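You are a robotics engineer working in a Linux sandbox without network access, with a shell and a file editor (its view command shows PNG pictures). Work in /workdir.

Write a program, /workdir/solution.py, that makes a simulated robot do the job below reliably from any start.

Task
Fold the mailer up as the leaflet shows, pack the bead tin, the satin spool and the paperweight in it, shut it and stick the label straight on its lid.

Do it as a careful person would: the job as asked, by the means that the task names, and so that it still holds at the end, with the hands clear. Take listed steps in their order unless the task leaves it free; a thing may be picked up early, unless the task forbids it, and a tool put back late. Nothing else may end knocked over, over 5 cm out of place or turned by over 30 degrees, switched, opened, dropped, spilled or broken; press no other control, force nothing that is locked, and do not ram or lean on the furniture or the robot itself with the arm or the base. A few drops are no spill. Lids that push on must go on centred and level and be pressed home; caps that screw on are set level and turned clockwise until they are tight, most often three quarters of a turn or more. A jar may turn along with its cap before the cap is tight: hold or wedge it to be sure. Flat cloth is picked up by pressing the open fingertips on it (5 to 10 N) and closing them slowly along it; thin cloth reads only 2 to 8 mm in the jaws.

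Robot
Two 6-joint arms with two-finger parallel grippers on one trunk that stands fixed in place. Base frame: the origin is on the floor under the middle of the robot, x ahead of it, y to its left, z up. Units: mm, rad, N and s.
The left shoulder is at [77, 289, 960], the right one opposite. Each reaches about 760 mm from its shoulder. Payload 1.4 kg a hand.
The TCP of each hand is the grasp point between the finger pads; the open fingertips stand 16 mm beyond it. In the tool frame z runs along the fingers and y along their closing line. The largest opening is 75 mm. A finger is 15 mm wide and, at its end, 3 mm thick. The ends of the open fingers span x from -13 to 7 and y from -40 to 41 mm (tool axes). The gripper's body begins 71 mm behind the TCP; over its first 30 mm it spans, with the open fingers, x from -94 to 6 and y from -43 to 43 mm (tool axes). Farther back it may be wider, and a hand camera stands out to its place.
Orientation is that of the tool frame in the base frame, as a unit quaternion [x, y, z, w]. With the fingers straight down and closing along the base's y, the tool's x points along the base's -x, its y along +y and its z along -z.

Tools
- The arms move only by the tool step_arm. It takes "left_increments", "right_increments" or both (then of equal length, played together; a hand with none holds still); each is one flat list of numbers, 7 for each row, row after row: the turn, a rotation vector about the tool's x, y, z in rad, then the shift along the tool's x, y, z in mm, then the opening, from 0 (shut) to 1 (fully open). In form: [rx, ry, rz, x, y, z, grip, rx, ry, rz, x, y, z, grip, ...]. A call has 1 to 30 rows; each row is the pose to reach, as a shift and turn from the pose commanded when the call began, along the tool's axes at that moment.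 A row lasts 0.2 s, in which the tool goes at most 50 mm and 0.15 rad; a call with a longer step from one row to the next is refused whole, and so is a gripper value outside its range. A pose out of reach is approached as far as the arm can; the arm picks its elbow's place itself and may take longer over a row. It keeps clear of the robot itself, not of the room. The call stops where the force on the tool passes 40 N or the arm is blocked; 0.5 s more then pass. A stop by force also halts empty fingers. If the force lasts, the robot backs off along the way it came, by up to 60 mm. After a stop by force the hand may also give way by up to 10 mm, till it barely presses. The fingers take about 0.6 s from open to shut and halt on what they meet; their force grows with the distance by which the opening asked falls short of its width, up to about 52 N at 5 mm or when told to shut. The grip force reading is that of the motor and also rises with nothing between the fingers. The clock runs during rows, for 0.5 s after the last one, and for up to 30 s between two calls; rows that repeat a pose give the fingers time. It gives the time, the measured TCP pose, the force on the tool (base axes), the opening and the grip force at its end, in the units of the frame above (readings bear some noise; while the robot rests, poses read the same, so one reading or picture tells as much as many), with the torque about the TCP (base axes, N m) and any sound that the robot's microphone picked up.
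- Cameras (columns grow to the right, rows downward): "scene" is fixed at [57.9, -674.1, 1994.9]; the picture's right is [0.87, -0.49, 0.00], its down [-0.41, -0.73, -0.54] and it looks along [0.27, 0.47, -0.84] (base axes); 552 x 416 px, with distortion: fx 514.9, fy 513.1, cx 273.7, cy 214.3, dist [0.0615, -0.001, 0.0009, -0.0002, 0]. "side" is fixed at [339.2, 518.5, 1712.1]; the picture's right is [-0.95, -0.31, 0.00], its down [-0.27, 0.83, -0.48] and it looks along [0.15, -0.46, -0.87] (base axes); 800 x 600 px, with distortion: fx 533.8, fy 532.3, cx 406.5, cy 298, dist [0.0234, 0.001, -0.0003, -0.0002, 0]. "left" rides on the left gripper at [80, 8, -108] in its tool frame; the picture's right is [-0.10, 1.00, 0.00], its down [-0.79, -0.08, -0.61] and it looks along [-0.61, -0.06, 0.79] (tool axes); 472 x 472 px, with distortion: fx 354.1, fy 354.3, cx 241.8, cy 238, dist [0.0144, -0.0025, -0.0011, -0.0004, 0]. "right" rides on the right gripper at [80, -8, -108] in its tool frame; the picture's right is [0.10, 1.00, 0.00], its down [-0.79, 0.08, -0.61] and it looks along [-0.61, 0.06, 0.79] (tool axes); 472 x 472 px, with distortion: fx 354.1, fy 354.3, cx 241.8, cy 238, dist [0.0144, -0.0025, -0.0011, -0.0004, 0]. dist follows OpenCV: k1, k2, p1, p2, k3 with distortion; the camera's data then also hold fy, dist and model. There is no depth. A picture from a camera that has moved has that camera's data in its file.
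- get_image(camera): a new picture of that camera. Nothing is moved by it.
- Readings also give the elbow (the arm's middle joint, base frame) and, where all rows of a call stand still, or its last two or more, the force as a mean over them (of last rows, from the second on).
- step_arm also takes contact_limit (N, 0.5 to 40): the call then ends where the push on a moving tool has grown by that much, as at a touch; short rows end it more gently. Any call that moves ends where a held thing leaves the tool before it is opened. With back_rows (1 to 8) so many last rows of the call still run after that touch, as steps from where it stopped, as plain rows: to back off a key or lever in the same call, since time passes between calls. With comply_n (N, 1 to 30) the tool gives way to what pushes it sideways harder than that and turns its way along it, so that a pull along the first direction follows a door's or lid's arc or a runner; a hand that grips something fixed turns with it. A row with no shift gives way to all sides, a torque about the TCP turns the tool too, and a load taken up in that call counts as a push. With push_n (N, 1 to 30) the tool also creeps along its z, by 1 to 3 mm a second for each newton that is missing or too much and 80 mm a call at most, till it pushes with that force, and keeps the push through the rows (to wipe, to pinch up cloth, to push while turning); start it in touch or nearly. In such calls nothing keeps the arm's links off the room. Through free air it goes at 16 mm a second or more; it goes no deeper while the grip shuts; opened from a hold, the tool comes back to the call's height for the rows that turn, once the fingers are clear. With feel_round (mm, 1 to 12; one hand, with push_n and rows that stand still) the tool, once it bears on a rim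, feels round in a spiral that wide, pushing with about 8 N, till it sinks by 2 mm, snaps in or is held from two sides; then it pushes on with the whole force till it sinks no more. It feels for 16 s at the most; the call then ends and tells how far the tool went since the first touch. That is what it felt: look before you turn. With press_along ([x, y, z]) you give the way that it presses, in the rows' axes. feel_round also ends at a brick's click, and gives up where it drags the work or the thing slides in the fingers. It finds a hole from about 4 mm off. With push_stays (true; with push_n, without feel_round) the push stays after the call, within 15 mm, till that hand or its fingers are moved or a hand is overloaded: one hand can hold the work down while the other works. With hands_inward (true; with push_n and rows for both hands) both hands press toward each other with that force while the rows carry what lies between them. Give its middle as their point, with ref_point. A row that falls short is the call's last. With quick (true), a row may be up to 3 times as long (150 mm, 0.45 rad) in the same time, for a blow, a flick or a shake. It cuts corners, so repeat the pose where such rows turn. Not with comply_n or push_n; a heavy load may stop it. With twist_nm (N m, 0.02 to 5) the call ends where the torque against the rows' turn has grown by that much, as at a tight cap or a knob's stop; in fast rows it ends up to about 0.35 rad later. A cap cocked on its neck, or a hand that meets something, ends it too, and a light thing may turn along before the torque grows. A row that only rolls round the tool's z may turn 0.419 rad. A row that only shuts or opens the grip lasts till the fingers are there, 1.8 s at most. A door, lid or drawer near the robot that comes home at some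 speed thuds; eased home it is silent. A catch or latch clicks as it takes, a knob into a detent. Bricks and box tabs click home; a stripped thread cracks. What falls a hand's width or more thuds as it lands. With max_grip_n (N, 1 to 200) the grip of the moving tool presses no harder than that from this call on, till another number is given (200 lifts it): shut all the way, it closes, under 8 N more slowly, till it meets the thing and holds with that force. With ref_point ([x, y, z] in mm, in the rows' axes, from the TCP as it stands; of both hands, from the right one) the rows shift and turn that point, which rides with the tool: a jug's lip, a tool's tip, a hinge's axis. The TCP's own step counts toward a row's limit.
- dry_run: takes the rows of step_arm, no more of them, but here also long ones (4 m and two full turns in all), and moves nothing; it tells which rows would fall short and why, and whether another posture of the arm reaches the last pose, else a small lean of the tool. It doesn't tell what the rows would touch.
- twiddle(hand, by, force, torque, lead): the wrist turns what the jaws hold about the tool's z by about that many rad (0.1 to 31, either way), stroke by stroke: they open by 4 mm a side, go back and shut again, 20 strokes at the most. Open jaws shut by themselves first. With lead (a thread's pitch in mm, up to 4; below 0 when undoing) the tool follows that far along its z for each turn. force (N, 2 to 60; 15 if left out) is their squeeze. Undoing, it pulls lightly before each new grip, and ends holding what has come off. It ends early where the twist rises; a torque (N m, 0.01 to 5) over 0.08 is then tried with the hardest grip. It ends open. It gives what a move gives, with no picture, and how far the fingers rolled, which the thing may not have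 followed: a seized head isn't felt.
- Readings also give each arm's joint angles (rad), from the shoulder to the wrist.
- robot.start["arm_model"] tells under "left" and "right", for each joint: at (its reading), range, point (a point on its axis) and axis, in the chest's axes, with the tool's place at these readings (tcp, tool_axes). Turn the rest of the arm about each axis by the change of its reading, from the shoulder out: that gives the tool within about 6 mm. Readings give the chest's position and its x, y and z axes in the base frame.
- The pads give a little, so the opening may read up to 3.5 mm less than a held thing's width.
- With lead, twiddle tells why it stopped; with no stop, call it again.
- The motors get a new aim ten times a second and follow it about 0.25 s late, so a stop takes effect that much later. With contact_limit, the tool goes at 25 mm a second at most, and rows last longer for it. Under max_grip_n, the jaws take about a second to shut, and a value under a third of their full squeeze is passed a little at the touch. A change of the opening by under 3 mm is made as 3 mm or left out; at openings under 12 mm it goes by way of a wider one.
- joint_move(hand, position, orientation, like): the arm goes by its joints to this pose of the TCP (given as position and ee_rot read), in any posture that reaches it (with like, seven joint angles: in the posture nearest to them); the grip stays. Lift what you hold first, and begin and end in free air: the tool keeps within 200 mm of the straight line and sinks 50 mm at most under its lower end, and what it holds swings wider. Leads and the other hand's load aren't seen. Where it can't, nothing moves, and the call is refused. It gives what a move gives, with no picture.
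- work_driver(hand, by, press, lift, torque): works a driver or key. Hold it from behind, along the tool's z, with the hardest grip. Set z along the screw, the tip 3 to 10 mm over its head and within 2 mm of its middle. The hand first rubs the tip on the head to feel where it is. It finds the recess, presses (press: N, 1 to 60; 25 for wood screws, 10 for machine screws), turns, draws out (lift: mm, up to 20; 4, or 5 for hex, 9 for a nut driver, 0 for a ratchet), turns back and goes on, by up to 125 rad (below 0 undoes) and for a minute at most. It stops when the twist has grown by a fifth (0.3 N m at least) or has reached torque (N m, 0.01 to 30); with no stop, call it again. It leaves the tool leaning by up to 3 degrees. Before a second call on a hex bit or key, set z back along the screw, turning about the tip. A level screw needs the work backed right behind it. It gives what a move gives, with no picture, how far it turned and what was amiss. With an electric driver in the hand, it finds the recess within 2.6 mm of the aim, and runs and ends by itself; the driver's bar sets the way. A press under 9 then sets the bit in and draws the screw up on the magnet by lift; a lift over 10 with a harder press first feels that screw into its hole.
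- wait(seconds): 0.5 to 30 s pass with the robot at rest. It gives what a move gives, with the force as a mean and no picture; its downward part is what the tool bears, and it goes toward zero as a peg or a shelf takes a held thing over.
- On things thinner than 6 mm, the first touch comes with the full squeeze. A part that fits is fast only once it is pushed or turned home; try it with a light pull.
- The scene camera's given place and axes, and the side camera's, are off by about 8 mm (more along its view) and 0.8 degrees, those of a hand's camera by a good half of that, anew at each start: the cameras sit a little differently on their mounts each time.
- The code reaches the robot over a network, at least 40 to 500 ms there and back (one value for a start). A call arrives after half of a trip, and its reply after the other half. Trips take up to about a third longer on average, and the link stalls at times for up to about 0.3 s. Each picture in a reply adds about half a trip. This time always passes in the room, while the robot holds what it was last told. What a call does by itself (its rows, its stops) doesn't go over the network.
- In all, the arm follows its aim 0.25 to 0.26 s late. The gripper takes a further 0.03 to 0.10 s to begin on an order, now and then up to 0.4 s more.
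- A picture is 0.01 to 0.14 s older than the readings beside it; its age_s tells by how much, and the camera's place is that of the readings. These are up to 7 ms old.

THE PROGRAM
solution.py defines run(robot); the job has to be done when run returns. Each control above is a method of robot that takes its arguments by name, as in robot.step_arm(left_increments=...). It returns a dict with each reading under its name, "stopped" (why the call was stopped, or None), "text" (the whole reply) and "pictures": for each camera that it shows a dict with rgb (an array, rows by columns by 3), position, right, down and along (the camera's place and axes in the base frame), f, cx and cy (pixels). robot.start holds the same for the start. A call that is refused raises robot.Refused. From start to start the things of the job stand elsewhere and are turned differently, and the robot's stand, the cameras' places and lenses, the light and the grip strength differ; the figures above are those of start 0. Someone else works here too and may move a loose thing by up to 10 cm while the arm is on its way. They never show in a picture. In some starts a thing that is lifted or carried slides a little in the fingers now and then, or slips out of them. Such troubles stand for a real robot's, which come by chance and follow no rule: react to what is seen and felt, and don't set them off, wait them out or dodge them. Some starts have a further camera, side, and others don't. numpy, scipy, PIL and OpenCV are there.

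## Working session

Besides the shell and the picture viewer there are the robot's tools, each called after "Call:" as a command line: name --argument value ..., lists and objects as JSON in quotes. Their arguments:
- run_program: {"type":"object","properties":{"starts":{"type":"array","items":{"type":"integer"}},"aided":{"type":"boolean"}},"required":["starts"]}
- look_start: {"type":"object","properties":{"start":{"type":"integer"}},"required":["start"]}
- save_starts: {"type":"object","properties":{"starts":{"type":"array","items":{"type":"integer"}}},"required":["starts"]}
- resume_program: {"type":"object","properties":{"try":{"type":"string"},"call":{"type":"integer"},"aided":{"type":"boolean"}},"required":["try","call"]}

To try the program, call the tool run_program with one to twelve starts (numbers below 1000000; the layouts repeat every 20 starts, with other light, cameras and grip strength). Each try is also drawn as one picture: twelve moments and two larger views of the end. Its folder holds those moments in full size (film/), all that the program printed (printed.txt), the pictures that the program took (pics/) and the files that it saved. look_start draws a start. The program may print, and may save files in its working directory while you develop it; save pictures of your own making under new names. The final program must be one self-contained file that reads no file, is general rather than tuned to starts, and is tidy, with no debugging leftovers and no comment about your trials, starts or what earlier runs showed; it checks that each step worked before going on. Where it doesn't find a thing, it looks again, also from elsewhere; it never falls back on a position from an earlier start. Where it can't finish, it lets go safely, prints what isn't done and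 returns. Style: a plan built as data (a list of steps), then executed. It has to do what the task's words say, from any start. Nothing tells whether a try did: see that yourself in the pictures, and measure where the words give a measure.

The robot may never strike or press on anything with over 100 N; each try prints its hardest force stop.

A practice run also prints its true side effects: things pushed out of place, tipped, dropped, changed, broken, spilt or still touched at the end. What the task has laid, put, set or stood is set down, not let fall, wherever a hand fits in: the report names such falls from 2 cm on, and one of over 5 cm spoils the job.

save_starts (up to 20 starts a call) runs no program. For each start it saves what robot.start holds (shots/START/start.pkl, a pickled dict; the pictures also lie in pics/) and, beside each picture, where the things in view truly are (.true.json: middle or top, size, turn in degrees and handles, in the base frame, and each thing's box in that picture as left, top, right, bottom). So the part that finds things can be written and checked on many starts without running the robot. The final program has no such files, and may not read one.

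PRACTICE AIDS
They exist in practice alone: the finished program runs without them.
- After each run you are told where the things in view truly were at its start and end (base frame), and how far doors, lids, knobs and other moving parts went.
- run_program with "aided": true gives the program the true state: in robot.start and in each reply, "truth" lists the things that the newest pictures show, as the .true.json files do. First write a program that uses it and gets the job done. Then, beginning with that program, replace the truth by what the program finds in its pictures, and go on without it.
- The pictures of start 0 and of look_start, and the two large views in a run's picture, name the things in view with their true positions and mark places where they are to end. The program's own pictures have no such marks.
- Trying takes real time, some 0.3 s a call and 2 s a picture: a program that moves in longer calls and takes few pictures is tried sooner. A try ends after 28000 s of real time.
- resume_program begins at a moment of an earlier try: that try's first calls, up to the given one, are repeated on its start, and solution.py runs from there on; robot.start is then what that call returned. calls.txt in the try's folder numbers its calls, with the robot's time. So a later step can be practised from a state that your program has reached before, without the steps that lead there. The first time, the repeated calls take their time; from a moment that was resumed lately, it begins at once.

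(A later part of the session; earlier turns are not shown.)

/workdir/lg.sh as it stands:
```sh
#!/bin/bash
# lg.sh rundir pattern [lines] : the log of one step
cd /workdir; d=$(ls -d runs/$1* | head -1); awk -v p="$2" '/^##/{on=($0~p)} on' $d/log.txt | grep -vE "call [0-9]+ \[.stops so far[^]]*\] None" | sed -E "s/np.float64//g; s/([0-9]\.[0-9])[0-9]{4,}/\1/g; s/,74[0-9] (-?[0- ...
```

```bash
cd /workdir && grep -n "CARD\b.*=\|^WALL\|^HALF\|^PAD\|def strength" -A1 src/30_blank.py src/20_arm.py | head -30; for s in 64 74 79 78 70 66 71 60 62 76; do echo "=== $s"; W=200 X='^ (look|lag|slide)|^ *pin | pin [lr] |option|best_key|stroke|state|shift|pinched|dragged| off ' ./lg.sh 094_start$s 'crease the' 26; done | cut -c1-150
```

```text
src/30_blank.py:6:CARD = 2.2
src/30_blank.py:7:HALF_X, HALF_Y, WALL, LID = 54.0, 88.3, 63.0, 104.5
src/30_blank.py-8-EAR_Y, WING_Y, ROLL = 84.7, 76.5, 6.7
--
src/20_arm.py:6:PAD = vec(0, 0, -11)                # where the pads bear, from the fingertips
src/20_arm.py-7-OPENING = 75.0
=== 64
## crease the right side 0 call 447
452 caught r at[11.4 -206.4 27.6] err[-0.6 -3.1 2.6] felt[0.1 8.3 -2.2] op24.1 | M382,161 -11 Riw=11.3 Rwt=11.2
453 [35] r at[11.8 -200.1 39.4] err[-0.2 -4. 1.3] felt[-0.4 7.4 -3.5] op24.1 | M382,161 -11 Riw=18.0 Rwt=15.8
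456 [77] r at[11. -163.5 60.5] err[1. 11.5 -1.5] felt[-0. -0.1 -0.4] op23.7 | M382,161 -11 Riw=2.2 Rwt=0.0
## crease the right side 1 call 465
470 caught r at[9.6 -201.8 27.9] err[-2.4 1.1 3.8] felt[0.1 7.2 -2.8] op24.4 | M382,160 -11 Riw=13.9 Rwt=11.2
471 [35] r at[9.7 -196.8 37.1] err[-2.3 -1.2 -0.1] felt[0.2 6.8 -2.6] op24.1 | M382,160 -11 Riw=18.3 Rwt=15.5
474 [77] r at[11.2 -163. 60.6] err[0.8 13.2 -1.2] felt[0.1 0. -0.3] op23.7 | M382,160 -11 Riw=3.0 Rwt=0.6
475 [77] r at[10.3 -160.7 59.6] err[-0.6 12.4 -2.5] felt[0.1 -0.3 0.8] op23.7 | M382,160 -11 
## crease the right side 2 call 484
489 caught r at[-24.2 -191.6 36.2] err[-0.2 11.5 8. ] felt[0.4 5.7 -1.6] op24.4 | M382,161 -11 Riw=21.3 Rwt=17.5 Row=2.4
490 [35] r at[-23.8 -180.6 47.1] err[0.2 15. 6. ] felt[0.3 3.7 -1.7] op24.1 | M382,161 -11 Riw=31.4 Rwt=19.8
493 [77] r at[-23.6 -167.6 61.5] err[1.3 -1.5 -2.7] felt[-0.2 2.7 -1.7] op24.1 | M382,161 -11 Riw=34.8 Rwt=21.8 Row=9.0
494 [77] r at[-23.6 -159.8 65.1] err[1.6 -0.1 -1.3] felt[-0.2 2.6 -1.8] op24.1 | M382,161 -11 Riw=39.8 Rwt=23.7
## crease the left side 0 call 648
667 caught l at[-12.2 205.2 22. ] err[-0.2 1.2 -1.6] felt[-0. -7.9 -0.2] op24.8 | M373,76 -20 Lwt=8.0 Liw=7.9
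668 [35] l at[-12.6 200.1 34.4] err[-0.6 2.8 -2.5] felt[-0.2 -7.5 -1. ] op24.8 | M373,76 -20 Lwt=14.4 Liw=14.7
671 [77] l at[-12. 160.1 64.1] err[-0.8 3.3 -0.2] felt[0.2 -3.4 -2.9] op24.4 | M373,76 -20 Lwt=12.6 Liw=64.2
=== 74
## crease the right side 0 call 498
503 caught r at[-25.3 -207. 27.3] err[-1.3 -3.5 1.8] felt[0.4 8.8 -2.6] op24.5 | M361,108 0 Riw=10.3 Rwt=10.3
504 [35] r at[-25.3 -202.2 36.5] err[-1.3 -5.8 -2.3] felt[0. 8.1 -1.9] op24.5 | M361,108 0 Riw=14.9 Rwt=14.9
507 [77] r at[-25.5 -156. 67.6] err[-4. -3.8 6.4] felt[1. 3.6 -4.1] op24.1 | M361,108 0 Riw=72.5 Rwt=9.3
=== 79
## crease the right side 0 call 527
532 caught r at[-25.4 -206.1 29. ] err[-1.4 -2.7 4.3] felt[0.3 8.9 -3. ] op24.8 | M406,203 -10 Rwt=11.7 Riw=11.8
533 [35] r at[-23.6 -191.7 43.8] err[0.4 4.8 5.9] felt[-0. 6.6 -3.8] op24.3 | M406,203 -10 Rwt=0.1 Riw=1.2
536 [77] r at[-24.1 -165.3 60.5] err[0.6 9.9 -0.8] felt[0. 0.2 -0.3] op24.3 | M406,203 -10 
537 [77] r at[-24.4 -161.6 61.2] err[0.3 9.8 -1.4] felt[-0. -0.1 0.1] op24.3 | M406,203 -10 
## crease the right side 1 call 546
551 caught r at[-18.4 -158.8 38. ] err[5.6 44.1 13.7] felt[-0.2 0.1 0.9] op24.4 | M405,203 -10 Rwt=1.3 Riw=2.5
554 caught r at[-17.1 -157.1 40.2] err[6.9 45.8 15.9] felt[-0.2 0.3 -0.2] op24.4 | M405,203 -10 
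557 caught r at[-18.7 -158.9 39.6] err[5.3 43.9 15.3] felt[-0.2 0.1 0.7] op24.4 | M405,204 -10 
560 caught r at[-19.2 -158.8 39.4] err[4.8 44. 15.1] felt[0. 0.4 0. ] op24.4 | M405,204 -11 
563 caught r at[-18.9 -159.8 38.5] err[5.1 43.1 14.2] felt[-0.2 0.1 0.7] op24.4 | M405,204 -11 
## crease the right side 2 call 575
580 caught r at[-25.8 -198. 35.2] err[-1.8 4.9 6.7] felt[0.5 6.7 -1.9] op24.1 | M405,202 -11 Rwt=17.5 Riw=19.1
581 [35] r at[-25.7 -191.4 42.9] err[-1.7 3.9 1.4] felt[0.2 5.7 -1.7] op24.1 | M405,202 -11 Rwt=18.7 Riw=26.2
584 [77] r at[-24.3 -163.4 63.1] err[-2.4 -3.3 -3.8] felt[0.3 2.6 -1.3] op23.8 | M405,202 -11 Row=9.1 Rwt=23.5 Riw=37.5
585 [77] r at[-24. -159.4 64.6] err[-2.4 -3.1 -3.4] felt[0.3 2.6 -1.4] op23.8 | M405,202 -11 Rwt=24.6 Riw=40.9
## crease the left side 0 call 693
712 caught l at[-12.5 206.6 23.4] err[-0.5 2.8 -0.5] felt[0.1 -8.5 -0.7] op24.4 | M404,81 -18 Lwt=9.3 Liw=9.2
713 [35] l at[-12.5 201.7 34.3] err[-0.5 4.8 -2.9] felt[-0.2 -7.9 -0.7] op24.4 | M404,81 -18 Lwt=14.4 Liw=14.4
716 [77] l at[-11.6 155.2 66.2] err[-0.7 1. 3.5] felt[0.2 -2.6 -3. ] op24.1 | M404,81 -18 Lwt=7.5 Liw=74.9
=== 78
## crease the right side 0 call 510
515 caught r at[11.1 -165.5 37.9] err[11.1 37.8 13.6] felt[-0.3 -0.3 1.1] op24.0 | M370,59 -14 
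518 caught r at[-1. -204.8 26.7] err[-1. -1.5 2.4] felt[0.3 8.6 -3. ] op24.6 | M370,59 -14 Row=1.9 Rwt=8.9 Riw=8.7
519 [35] r at[-1. -198.6 37.5] err[-1. -2.4 0.1] felt[0.1 7.6 -3.1] op24.6 | M370,59 -14 Row=-0.0 Rwt=16.0 Riw=16.2
522 [77] r at[-1.4 -157.2 65.6] err[-3.8 -5.6 3.1] felt[0.5 3.7 -4. ] op24.0 | M370,59 -14 Rwt=14.6 Riw=65.1
=== 70
## crease the right side 0 call 539
544 caught r at[-2.9 -201.4 28. ] err[-2.9 2.2 3. ] felt[0.6 7.5 -1.9] op24.5 | M392,48 14 Rwt=13.0 Riw=12.9
545 [35] r at[-2.8 -194.7 37.4] err[-2.8 1.9 -0.9] felt[0.2 6.5 -1.3] op24.5 | M392,48 14 Rwt=18.7 Riw=18.7
548 [77] r at[-1. -160. 61.8] err[-6.4 3.1 -2.8] felt[0.8 2. -1. ] op24.0 | M392,48 14 Row=9.6 Rwt=26.5 Riw=37.2
## crease the left side 0 call 646
665 caught l at[12.3 206.8 23.7] err[0.3 3. -1. ] felt[-0.2 -8.2 -0.1] op25.2 | M372,49 -21 Lwt=8.8 Liw=8.9
666 [35] l at[12.7 202.5 35.3] err[0.7 5.5 -2.6] felt[-0.4 -7.9 -0.9] op25.0 | M372,49 -21 Lwt=14.1 Liw=14.1
669 [77] l at[13. 156. 67.2] err[1.8 3. 3.8] felt[-0.2 -3. -2. ] op24.7 | M372,49 -21 Lwt=7.5 Liw=73.5
=== 66
## crease the right side 0 call 527
532 caught r at[11.5 -204.4 24.3] err[-0.5 -0.7 -0.1] felt[0.1 8. -1.1] op24.5 | M386,11 8 Riw=10.1 Rwt=10.2
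533 [35] r at[11.8 -198.4 36.2] err[-0.2 -1.7 -1.5] felt[-0.2 7.3 -1.3] op24.5 | M386,12 8 Riw=16.8 Rwt=15.3
536 [77] r at[11.2 -159.6 62.4] err[-1.6 0.1 -1.2] felt[0.3 2.4 -1.9] op24.1 | M386,12 8 Riw=61.8
=== 71
## crease the right side 0 call 436
441 caught r at[24.3 -206.3 26.5] err[0.3 -2.7 2.2] felt[0. 8.4 -2.3] op24.7 | M364,75 -22 Riw=10.2 Rwt=10.3
442 [35] r at[24.2 -201.3 36.9] err[0.2 -4.7 -0.6] felt[-0.2 8. -2.7] op24.5 | M364,75 -22 Riw=15.0 Rwt=15.0
445 [63] r at[24.1 -176.5 60.1] err[0.6 -14.8 2.4] felt[-0.6 7.6 -6.9] op24.5 | M364,75 -22 Riw=47.5 Rwt=12.2
446 [77] r at[24.3 -154.1 68. ] err[0.8 -8.1 7.3] felt[-0.5 5.4 -6.9] op23.8 | M364,75 -22 Riw=73.5 Rwt=8.0
=== 60
## crease the right side 0 call 466
472 caught r at[-13. -204.4 24. ] err[-1. -1. -1.5] felt[-0.1 7.9 0.3] op24.6 | M413,43 20 Riw=10.5 Rwt=10.7
473 [35] r at[-12.7 -198.9 34.7] err[-0.7 -2.7 -4. ] felt[-0. 7.6 -1.5] op24.6 | M413,43 20 Riw=17.1 Rwt=15.0
476 [77] r at[-12.5 -160.1 59.9] err[-1. 3.7 -7. ] felt[-0.4 1.7 0.2] op24.0 | M413,43 20 Riw=53.7 Row=7.5
=== 62
## crease the right side 0 call 541
546 caught r at[-26.4 -206.3 25.1] err[-2.4 -3.1 -0.6] felt[0.4 8.5 -1.4] op24.4 | M379,129 9 Rwt=10.3 Riw=10.4
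547 [35] r at[-26.1 -200.1 38.2] err[-2.1 -4.1 -0.7] felt[0.3 7.9 -3.3] op24.4 | M379,129 9 Rwt=15.2 Riw=18.1
550 [77] r at[-25.9 -158.6 61.2] err[-6.3 0.1 -3.3] felt[1. 2.4 -1.4] op23.9 | M379,129 9 Riw=64.4
 seen tuck!0
=== 76
## crease the right side 0 call 504
509 caught r at[-25.6 -205. 27. ] err[-1.6 -1.8 0.9] felt[0.2 7.8 -1.5] op24.3 | M396,7 14 Rwt=11.2 Riw=11.5
510 [35] r at[-25.6 -198.8 39.1] err[-1.6 -2.8 -0.1] felt[0.1 7.3 -1.7] op24.3 | M396,7 14 Rwt=15.1 Riw=19.0
513 [77] r at[-25.5 -157.9 60.8] err[-4.1 4.3 -4.7] felt[0.2 1.6 0.1] op23.7 | M396,7 14 Riw=55.0 Row=7.0
```

```bash
cd /workdir && cat src/30_blank.py src/20_arm.py
```

```text
# ---------------------------------------------------------------- the mailer
# Its frame: the origin is under the middle of the floor, x points to the lid, y to the left.

CARD = 2.2
HALF_X, HALF_Y, WALL, LID = 54.0, 88.3, 63.0, 104.5
EAR_Y, WING_Y, ROLL = 84.7, 76.5, 6.7
# Cut edges of the left half of the flat blank, with the card on their right.
CUTS = [[(-106.6, 0), (-108, 5.4), (-112, 9.4), (-117.4, 10.8), (-117.4, 86)],
        [(-115, 89), (-114, 108.6), (-99.1, 135.1), (-61, 135.1)], [(-55.8, 137), (-55.8, 151)],
        [(-51.6, 160), (-48.6, 219.4), (-41, 219.4)], [(-15, 219.4), (15, 219.4)], [(41, 219.4), (48.6, 219.4), (51.6, 160)],
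        [(55.8, 151), (55.8, 137)], [(61, 135.1), (99.1, 135.1), (114, 108.6), (115, 92)],
        [(122.2, 92), (129.4, 103), (138.7, 113), (162.8, 131), (196.1, 131), (214.9, 78.2)],
        [(226, 72.8), (265, 72.5), (278.5, 58), (278.5, 0)]]
SLOTS = [[(x, 79.9), (x + 21.1, 79.9), (x + 21.1, 83.5), (x, 83.5), (x, 79.9)] for x in (17.7, -38.8)]


def edge_points(lines, spacing=3.0):
    """Points on the top face along these cuts and their mirror images, with the cuts' directions and outward normals."""
    points, along = [], []
    for line in lines:
        for a, b in zip(np.array(line), np.array(line)[1:]):
            n = max(1, int(np.linalg.norm(b - a) / spacing))
            points += [(*(a + (b - a) * (i + 1) / (n + 1)), CARD) for i in range(n)]
            along += [(*unit(b - a), 0)] * n
    return [np.vstack([v, v * vec(1, -1, 1)]) for v in (np.array(points), np.array(along), np.cross(Z, along))]


FLAT_EDGES = edge_points(CUTS + SLOTS)


def flat_edges(camera, blank, reach):
    """The flat blank's edges that a picture shows: points in the blank's frame, pixels and normals."""
    points, along, outward = FLAT_EDGES
    heights, pixels, normals = camera.steps(camera.pink, blank(points), along @ blank.R.T, outward @ blank.R.T, reach)
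    return [values[heights > 0.2] for values in (points, pixels, normals)]


def place_camera(camera, blank, seeds, reaches, spread=(0.04, 8.0)):
    """Move a camera till the flat blank's outline fits its picture: (share of the edges that fit, camera, edges)."""
    def moved(v):
        return camera.at(camera.pose * Pose(v[3:] * spread[1], exp_rot(v[:3] * spread[0])))

    fits = []
    for v in seeds:
        for reach in reaches:
            points, pixels, normals = flat_edges(moved(v), blank, reach)
            fit = least_squares(lambda v: np.r_[((moved(v).project(blank(points)) - pixels) * normals).sum(axis=1),
                                                v * min(1, reach / 12)], v, loss="cauchy", f_scale=reach / 5, max_nfev=6)
            v = fit.x
        good = np.abs(fit.fun[:-6]) < 1.2
        in_view = np.sum(moved(v).sample(camera.free, blank(FLAT_EDGES[0])[None]) > 0)
        fits.append((good.sum() / max(in_view, 120), moved(v), (points[good], pixels[good], normals[good])))
        if fits[-1][0] > 0.85:
            break
    return max(fits, key=lambda fit: fit[0])


# ---------------------------------------------------------------- calibration

FINGER_ENDS = np.array([(6, -39, -1.0), (6, 39, -1.0)])      # the open fingers' corners that a hand's camera sees


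def finger_ends(cameras, mount):
    """The pixels of the open fingers' ends, from what stays dark in all of a hand's pictures."""
    grey = np.percentile([c.rgb.max(axis=2) / np.median(c.rgb[:150].max(axis=2)) for c in cameras], 65, axis=0)
    ends = []
    for u0, v0 in cameras[0].at(mount).project(FINGER_ENDS).round().astype(int):
        window = grey[v0 - 45:v0 + 50, u0 - 40:u0 + 40]
        dark, light = np.percentile(window, 4), np.median(window[:6])
        _, labels, stats, _ = cv2.connectedComponentsWithStats((window < (dark + light) / 2).astype(np.uint8))
        finger = max(set(labels[-1]) - {0}, key=lambda i: stats[i, 4])
        top = stats[finger, 1]
        u = int(round(np.nonzero(labels[top:top + 4] == finger)[1].mean()))
        end = window[top - 4:top + 5, u - 8:u + 9]
        cover = np.clip((np.median(end[:2]) - end) / (np.median(end[:2]) - end[-1].min()), 0, 1)
        cover[cover < 0.15] = 0
        ends.append((u0 - 40 + u + (cover[:8] * np.arange(-8, 9)).sum() / cover[:8].sum(),
                     v0 - 45 + top + 4.5 - cover[:, 7:10].mean(axis=1).sum()))
    return np.array(ends)


def fit_arm(arm, views, blank, ends=None):
    """Set the arm's errors so that its views of the blank, and of its own fingers, fit. Gives the misfit in pixels."""
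    q, drift = np.array([v[0] for v in views]), np.array([v[1] for v in views])

    def misfit(u):
        errors = ARM_PRIOR[0] + u * ARM_PRIOR[1]
        mount, out = arm.true_mount(errors), [u]
        for p, R, (_, _, camera, (points, pixels, normals)) in zip(*arm.true_chain(q, drift, errors)[:2], views):
            out.append(((camera.at(Pose(p, R) * mount).project(blank(points[::3])) - pixels[::3]) * normals[::3]).sum(axis=1) / 3)
        if ends is not None:
            out.append((views[0][2].at(mount).project(FINGER_ENDS) - ends).ravel() / 0.15)
        return np.concatenate(out)

    fit = least_squares(misfit, (arm.errors - ARM_PRIOR[0]) / ARM_PRIOR[1], max_nfev=10)
    arm.errors = ARM_PRIOR[0] + fit.x * ARM_PRIOR[1]
    return 3 * np.sqrt(np.mean(fit.fun[len(arm.errors):] ** 2))


# ---------------------------------------------------------------- arms

TIP = vec(0, 0, 16)                 # the fingertips, from the TCP
PAD = vec(0, 0, -11)                # where the pads bear, from the fingertips
OPENING = 75.0
PINS = 60.0, 32.0                   # the openings of a hand that holds the mailer down
STICTION = vec(2, 6, 4, 4, 4, 4) / 1000       # how far each joint stays behind its aim
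STIFFNESS = vec(75, 75, 72, 15.5, 11, 10) * 1000    # of the motors, in N mm a rad
FLEX = vec(2, 0.8, 2.2, 5, 9, 10) / 1e6             # of the links, which the readings don't show, in rad a N mm
BACKLASH = vec(2, 1, 0, 0, 0.3, 0.3) / 1000   # how far each link stays behind its motor
# What is calibrated, as (expected value, spread): joint zeros; turn and shift of the camera's mount; turn and shift of
# the arm's foot; give of the joints under the arm's weight.
ARM_PRIOR = np.array([(0, .03)] * 3 + [(0, .07)] * 3 + [(0, .005)] * 3 + [(0, 3.5)] * 3 + [(0, .01), (-.015, .015), (0, .03)]
                     + [(0, 20)] * 3 + [(.006, .005), (.025, .012), (.13, .05), (.22, .08)]).T


class Press:
    """A force that the hand is to exert at a point given from the fingertips, in the hand's axes."""

    def __init__(self, force=(0, 0, 0), at=(0, 0, 0), torque=(0, 0, 0)):
        self.force, self.at, self.torque = np.array([force, at, torque], float)

    def wrench(self, pose):
        return np.r_[self.force, np.cross(pose.R @ self.at, self.force) + self.torque]


class Key:
    """One moment of a stroke: the fingertips' pose and opening, what they press with, the panels' angles then, and
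    by how many degrees the touch is aslant to the way that the panel goes."""

    def __init__(self, pose, opening, press=Press(), angles=None, slant=0.0):
        self.pose, self.opening, self.press, self.angles, self.slant = pose, opening, press, angles, slant
        self.holds = False          # whether the fingertip must be found to hold an edge here
        self.pinch = False          # whether the fingers are to shut here
        self.firm = False           # whether the fingertips must have got here before they go on
        self.peak = False           # whether the stroke has done its work here

    def shifted(self, d):
        return Key(self.pose.shifted(d), self.opening, angles=self.angles)

    def aimed(self, off):
        return Key(self.pose.shifted(off), self.opening, self.press, self.angles)

    def backed(self, distance):
        return self.shifted(-distance * self.pose.R[:, 2])


class Arm:
    """Kinematics of one arm, as its motors read them and as they truly are."""

    def __init__(self, start, name):
        model = start["arm_model"][name]
        chest = Pose(start["chest position"], np.array(start["chest axes"]).T)
        self.name, self.side = name, 1 if name == "left" else -1
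        self.joints = [i for i, a in enumerate(model["axis"]) if np.any(a)]
        self.zero, self.limits = np.array(model["at"])[self.joints], np.array(model["range"])[self.joints]
        self.limits[2, 0] = max(self.limits[2, 0], 0.3)      # the elbow is never to be straight
        self.points = chest(model["point"])[self.joints]
        self.axes = unit(np.array(model["axis"])[self.joints] @ chest.R.T)
        self.cross = np.array([np.cross(np.eye(3), a) for a in self.axes])
        self.tool = chest * Pose(model["tcp"], Rotation.from_matrix(np.array(model["tool_axes"]).T).as_matrix())
        self.mount = self.tool.inv() * Camera(start["pictures"][name]).pose
        self.errors = ARM_PRIOR[0].copy()
        self.q = self.zero.copy()           # as last read
        self.aim = self.zero.copy()         # where the joints should be
        self.sent = self.tool               # the pose last commanded
        self.drift = np.zeros(6)            # which way each joint last went, -1 to 1
        self.grip = 1.0
        self.astray = False                 # whether a stop has left the commanded pose in doubt
        self.load = 0.0                     # the radius of what the fingers carry
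        self.wrench = np.zeros(6)           # the force and torque that the hand is told to exert

    def chain(self, q):
        """TCP place and axes, joint places and joint axes, for any array of joint readings."""
        R, t = np.eye(3), np.zeros(3)
        points, axes = np.empty(q.shape + (3,)), np.empty(q.shape + (3,))
        d = (q - self.zero)[..., None, None]
        turns = np.eye(3) + np.sin(d) * self.cross + (1 - np.cos(d)) * (self.cross @ self.cross)
        for j in range(6):
            points[..., j, :], axes[..., j, :] = R @ self.points[j] + t, R @ self.axes[j]
            R = R @ turns[..., j, :, :]
            t = points[..., j, :] - R @ self.points[j]
        return R @ self.tool.p + t, R @ self.tool.R, points, axes

    def true_chain(self, q, drift=0.0, errors=None):
        """The same for the true arm, with the fingertips' place for the TCP's."""
        e = self.errors if errors is None else errors
        p, R, points, axes = self.chain(q)
        load = np.zeros(q.shape)
        for centre, last, mass in ((points[..., 2, :], 2, 1.5), (points[..., 3, :], 3, 1.2), (p - R @ vec(44, 0, 110), 5, 1)):
            arm = centre[..., None, :] - points[..., :last, :]
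            load[..., :last] += mass * (arm[..., 0] * axes[..., :last, 1] - arm[..., 1] * axes[..., :last, 0]) / 1000
        p, R, points, axes = self.chain(q + e[:6] + load * np.r_[0, e[18:22], 0] - drift * BACKLASH)
        foot, about = exp_rot(e[12:15]), vec(380, 100, TABLE)
        shift = about - foot @ about + e[15:18]
        return (p + R @ TIP) @ foot.T + shift, foot @ R, points @ foot.T + shift, axes @ foot.T

    def true_mount(self, errors=None):
        """The camera, from the fingertips."""
        e = self.errors if errors is None else errors
        return Pose(self.mount.p + e[9:12] - TIP, exp_rot(e[6:9]) @ self.mount.R)

    def torques(self, q, wrench):
        tip, _, points, axes = self.true_chain(q)
        return (np.cross(axes, tip[..., None, :] - points) * wrench[..., None, :3] + axes * wrench[..., None, 3:]).sum(axis=-1)

    def give(self, q, wrench):
        """How far the joints' aims must lead for the hand to exert this."""
        return self.torques(q, wrench) * (1 / STIFFNESS + FLEX)

    @property
    def pose(self):
        return Pose(*self.true_chain(self.q - FLEX * self.torques(self.q, self.wrench), self.drift)[:2])

    @property
    def felt(self):
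        """The force that the fingertips exert, from how far the joints are behind their aims."""
        torques = (self.aim + self.give(self.aim, self.wrench) - self.q) * STIFFNESS
        levers = self.torques(self.q, np.eye(6)[:3]).T
        weights = 1 / (STICTION * STIFFNESS + 0.1 * np.abs(torques))
        return np.linalg.lstsq(levers * weights[:, None], torques * weights, rcond=None)[0]

    @property
    def goal(self):
        return Pose(*self.true_chain(self.aim)[:2])

    def solve(self, poses, q=None):
        """Joint readings that bring the fingertips to these poses, and how far each is from the joints' ends."""
        p, R = np.array([a.p for a in poses]), np.array([a.R for a in poses])
        q = np.broadcast_to(self.aim if q is None else q, (len(poses), 6)).copy()
        size, busy = np.full(len(q), np.inf), np.arange(len(q))
        for _ in range(40):
            at, axes_at, points, axes = self.true_chain(q[busy])
            miss = np.c_[(p[busy] - at) / 200, log_rot(R[busy] @ axes_at.swapaxes(1, 2))]
            before, size[busy] = size[busy], np.linalg.norm(miss, axis=1)
            J = np.concatenate([np.cross(axes, at[:, None] - points) / 200, axes], axis=2)
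            damping = (1e-4 + 0.05 * size[busy])[:, None, None] * np.eye(6)
            step = np.linalg.solve(J @ J.swapaxes(1, 2) + damping, J @ miss[..., None])[..., 0]
            q[busy] += step / np.maximum(1, np.abs(step).max(axis=1, keepdims=True) / 0.4)
            busy = busy[(size[busy] > 2e-4) & (size[busy] < 0.97 * before)]
            if not len(busy):
                break
        room = np.minimum(q - self.limits[:, 0], self.limits[:, 1] - q)
        return q, np.where(size < 2e-3, room.min(axis=1), -1.0)

    def posture(self, poses):
        """Solve from the arm's usual posture, turned towards each pose."""
        d = np.array([a.p for a in poses]) - self.points[0]
        q = np.tile(vec(0, 0.7, 1.4, 0.9, 1.57, 0), (len(poses), 1))
        q[:, 0] = np.arctan2(d[:, 1], d[:, 0]) * self.axes[0, 2]
        return self.solve(poses, q)

    def nearest(self, pose, q):
        """Joint readings, off their ends, that bring the fingertips to a pose with the hand leaning as little as may be."""
        def miss(q):
            p, R = self.true_chain(q)[:2]
            return np.r_[p - pose.p, 40 * log_rot(pose.R @ R.T)]

        bounds = (self.limits + (0.04, -0.04)).T
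        fit = least_squares(miss, np.clip(q, *bounds), bounds=bounds)
        if np.linalg.norm(fit.fun) > 10:
            raise Failed(f"the {self.name} hand cannot reach {pose.p.round()}")
        return fit.x

    def line(self, *stops, step=30.0, swing=7.0):
        """Rows along straight lines. A stop is a pose, or else an opening in mm or a Press for the poses after it."""
        poses, grips, wrenches, last, grip, wrench, press = [], [], [], self.goal, self.grip, self.wrench, None
        for stop in stops:
            if isinstance(stop, Press):
                press = stop
            elif not isinstance(stop, Pose):
                grip = min(1.0, stop / OPENING)
            else:
                after = wrench if press is None else press.wrench(stop)
                angle = np.degrees(np.linalg.norm(log_rot(last.R.T @ stop.R)))
                n = int(np.ceil(max(np.linalg.norm(stop.p - last.p) / step, angle / swing, np.abs(after - wrench)[:3].max() / 4, 1e-3)))
                poses += [last.towards(stop, (i + 1) / n) for i in range(n)]
                grips += [grip] * n
                wrenches += list(np.linspace(wrench, after, n + 1)[1:])
                last, wrench = stop, after
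        q, room = self.posture(poses)
        for i in np.nonzero(room < 0.04)[0]:
            q[i] = self.nearest(poses[i], q[i - 1] if i else self.aim)
        return list(zip(q, grips, wrenches))

    def sweep(self, pose, opening=None):
        """Rows that turn the joints evenly to a pose."""
        (q,), (room,) = self.posture([pose])
        return self.sweep_joints(q if room > 0.04 else self.nearest(pose, q), opening=opening)

    def sweep_joints(self, *stops, opening=None, pace=0.075):
        """Rows that turn the joints evenly through these readings, easing off and in. The opening changes on the way."""
        grip, path = self.grip if opening is None else min(1.0, opening / OPENING), np.array([self.aim, *stops])
        gone = np.r_[0, np.cumsum((np.abs(np.diff(path, axis=0)) * vec(1, 1, 1, 0.8, 0.8, 0.7)).max(axis=1) + 1e-6)]
        t = np.linspace(0, 1, 4 + int(gone[-1] / pace))[1:]
        way = np.transpose([np.interp(t * t * (3 - 2 * t) * gone[-1], gone, j) for j in path.T])
        return [(q, grip if share > 0.45 else self.grip, np.zeros(6)) for q, share in zip(way, t)]

    def commands(self, rows):
        """The TCP poses to send for these rows: ahead of their aims by what the joints stick and give."""
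        out, aim, drift, last = [], self.aim, self.drift, self.sent
        for q, grip, wrench in rows:
            drift = np.clip(drift + (q - aim) / 0.002, -1, 1)
            pose = Pose(*self.chain(np.clip(q + drift * STICTION + self.give(q, wrench), *(self.limits + (0.015, -0.015)).T))[:2])
            n = int(max(np.linalg.norm(pose.p - last.p) / 48, np.linalg.norm(log_rot(last.R.T @ pose.R)) / 0.145)) + 1
            out += [(last.towards(pose, (i + 1) / n), grip, q, drift, wrench) for i in range(n)]
            aim, last = q, pose
        return out


class Machine:
    """The robot: plays rows on both arms and keeps their state."""

    def __init__(self, robot):
        self.robot, self.reply, self.clicks = robot, robot.start, 0
        self.left, self.right = self.arms = [Arm(robot.start, name) for name in ("left", "right")]
        self.read(robot.start)

    def read(self, reply):
        self.reply = reply
        for arm in self.arms:
            tcp = Pose(reply[arm.name + "_position"], Rotation.from_quat(reply[arm.name + "_ee_rot"]).as_matrix())
            arm.q = np.array(reply[arm.name + "_joint angles"])[arm.joints]
            p, R, points, axes = arm.chain(arm.q)
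            J = np.c_[np.cross(axes, p - points) / 0.1, axes / 0.001].T
            miss = np.r_[(tcp.p - p) / 0.1, log_rot(tcp.R @ R.T) / 0.001]
            arm.q += np.linalg.solve(J.T @ J + np.eye(6) / 0.001 ** 2, J.T @ miss)
            arm.tcp, arm.opening, arm.squeeze = tcp, reply[arm.name + "_opening"], reply[arm.name + "_finger_force"]

    def play(self, rows, **options):
        """Play {arm: rows} together; the shorter list waits at its end."""
        plans = {arm: arm.commands(r) for arm, r in rows.items()}
        count = max(map(len, plans.values()))
        for first in range(0, count, 30):
            args = {}
            for arm, plan in plans.items():
                part = (plan + plan[-1:] * count)[first:min(count, first + 30)]
                steps = [(arm.sent.inv() * pose, grip) for pose, grip, *_ in part]
                args[arm.name + "_increments"] = [float(v) for s, grip in steps for v in (*log_rot(s.R), *s.p, grip)]
                arm.sent, arm.grip, arm.aim, arm.drift, arm.wrench = part[-1]
            self.read(self.robot.step_arm(**args, **options))
            short = re.search(r"out of reach.*?row (\d+)", self.reply["text"])
            self.clicks += self.reply["text"].partition("heard:")[2].split("\n")[0].count("click")
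            if self.reply["stopped"] or short:
                for arm in self.arms:
                    if self.reply["stopped"] and (arm in plans or arm.name in self.reply["stopped"]):
                        arm.sent, arm.aim, arm.wrench, arm.astray = arm.tcp, arm.q.copy(), np.zeros(6), True
                    elif arm in plans:
                        arm.sent, arm.grip, arm.aim, arm.drift, arm.wrench = plans[arm][np.clip(first + int(short[1]) - 2, 0, len(plans[arm]) - 1)]
                        arm.astray = True
                if "held thing left" in str(self.reply["stopped"]):
                    raise Slipped(self.reply["stopped"])
                raise Failed(f"the arm stopped short: {self.reply['stopped'] or 'out of reach'}")

    def move(self, arm, *stops, step=30.0, swing=7.0, **options):
        self.play({arm: arm.line(*stops, step=step, swing=swing)}, **options)

    def press_on(self, arm, *stops, **options):
        """A move in which what the fingers touch may leave them."""
        with suppress(Slipped):
            self.move(arm, *stops, **options)

    def regain(self, arm):
        """After a stop, make sure of the pose that is commanded."""
        if arm.astray:
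            pose = Pose(*arm.chain(np.clip(arm.q, *(arm.limits + (0.05, -0.05)).T))[:2])
            self.read(self.robot.joint_move(hand=arm.name, position=pose.p.tolist(), like=list(self.reply[arm.name + "_joint angles"]),
                                            orientation=Rotation.from_matrix(pose.R).as_quat().tolist()))
            arm.sent, arm.aim, arm.astray = pose, arm.q.copy(), False; LOG('  resync', arm.tcp.p - arm.sent.p)

    def settle(self):
        """Wait till the arms, in free air, have stopped swinging."""
        for arm in self.arms:
            with suppress(self.robot.Refused):
                self.regain(arm)
        for _ in range(5):
            before = np.array([arm.q for arm in self.arms])
            self.read(self.robot.wait(seconds=0.6))
            if np.abs(before - [arm.q for arm in self.arms]).max() < 0.0015:
                break
        for arm in self.arms:
            if np.abs(arm.q - arm.aim).max() > 0.012: LOG('  off aim', arm.name, (arm.q - arm.aim) * 1000)

    def picture(self, name):
        return Camera(self.robot.get_image(camera=name)["pictures"][name])
```

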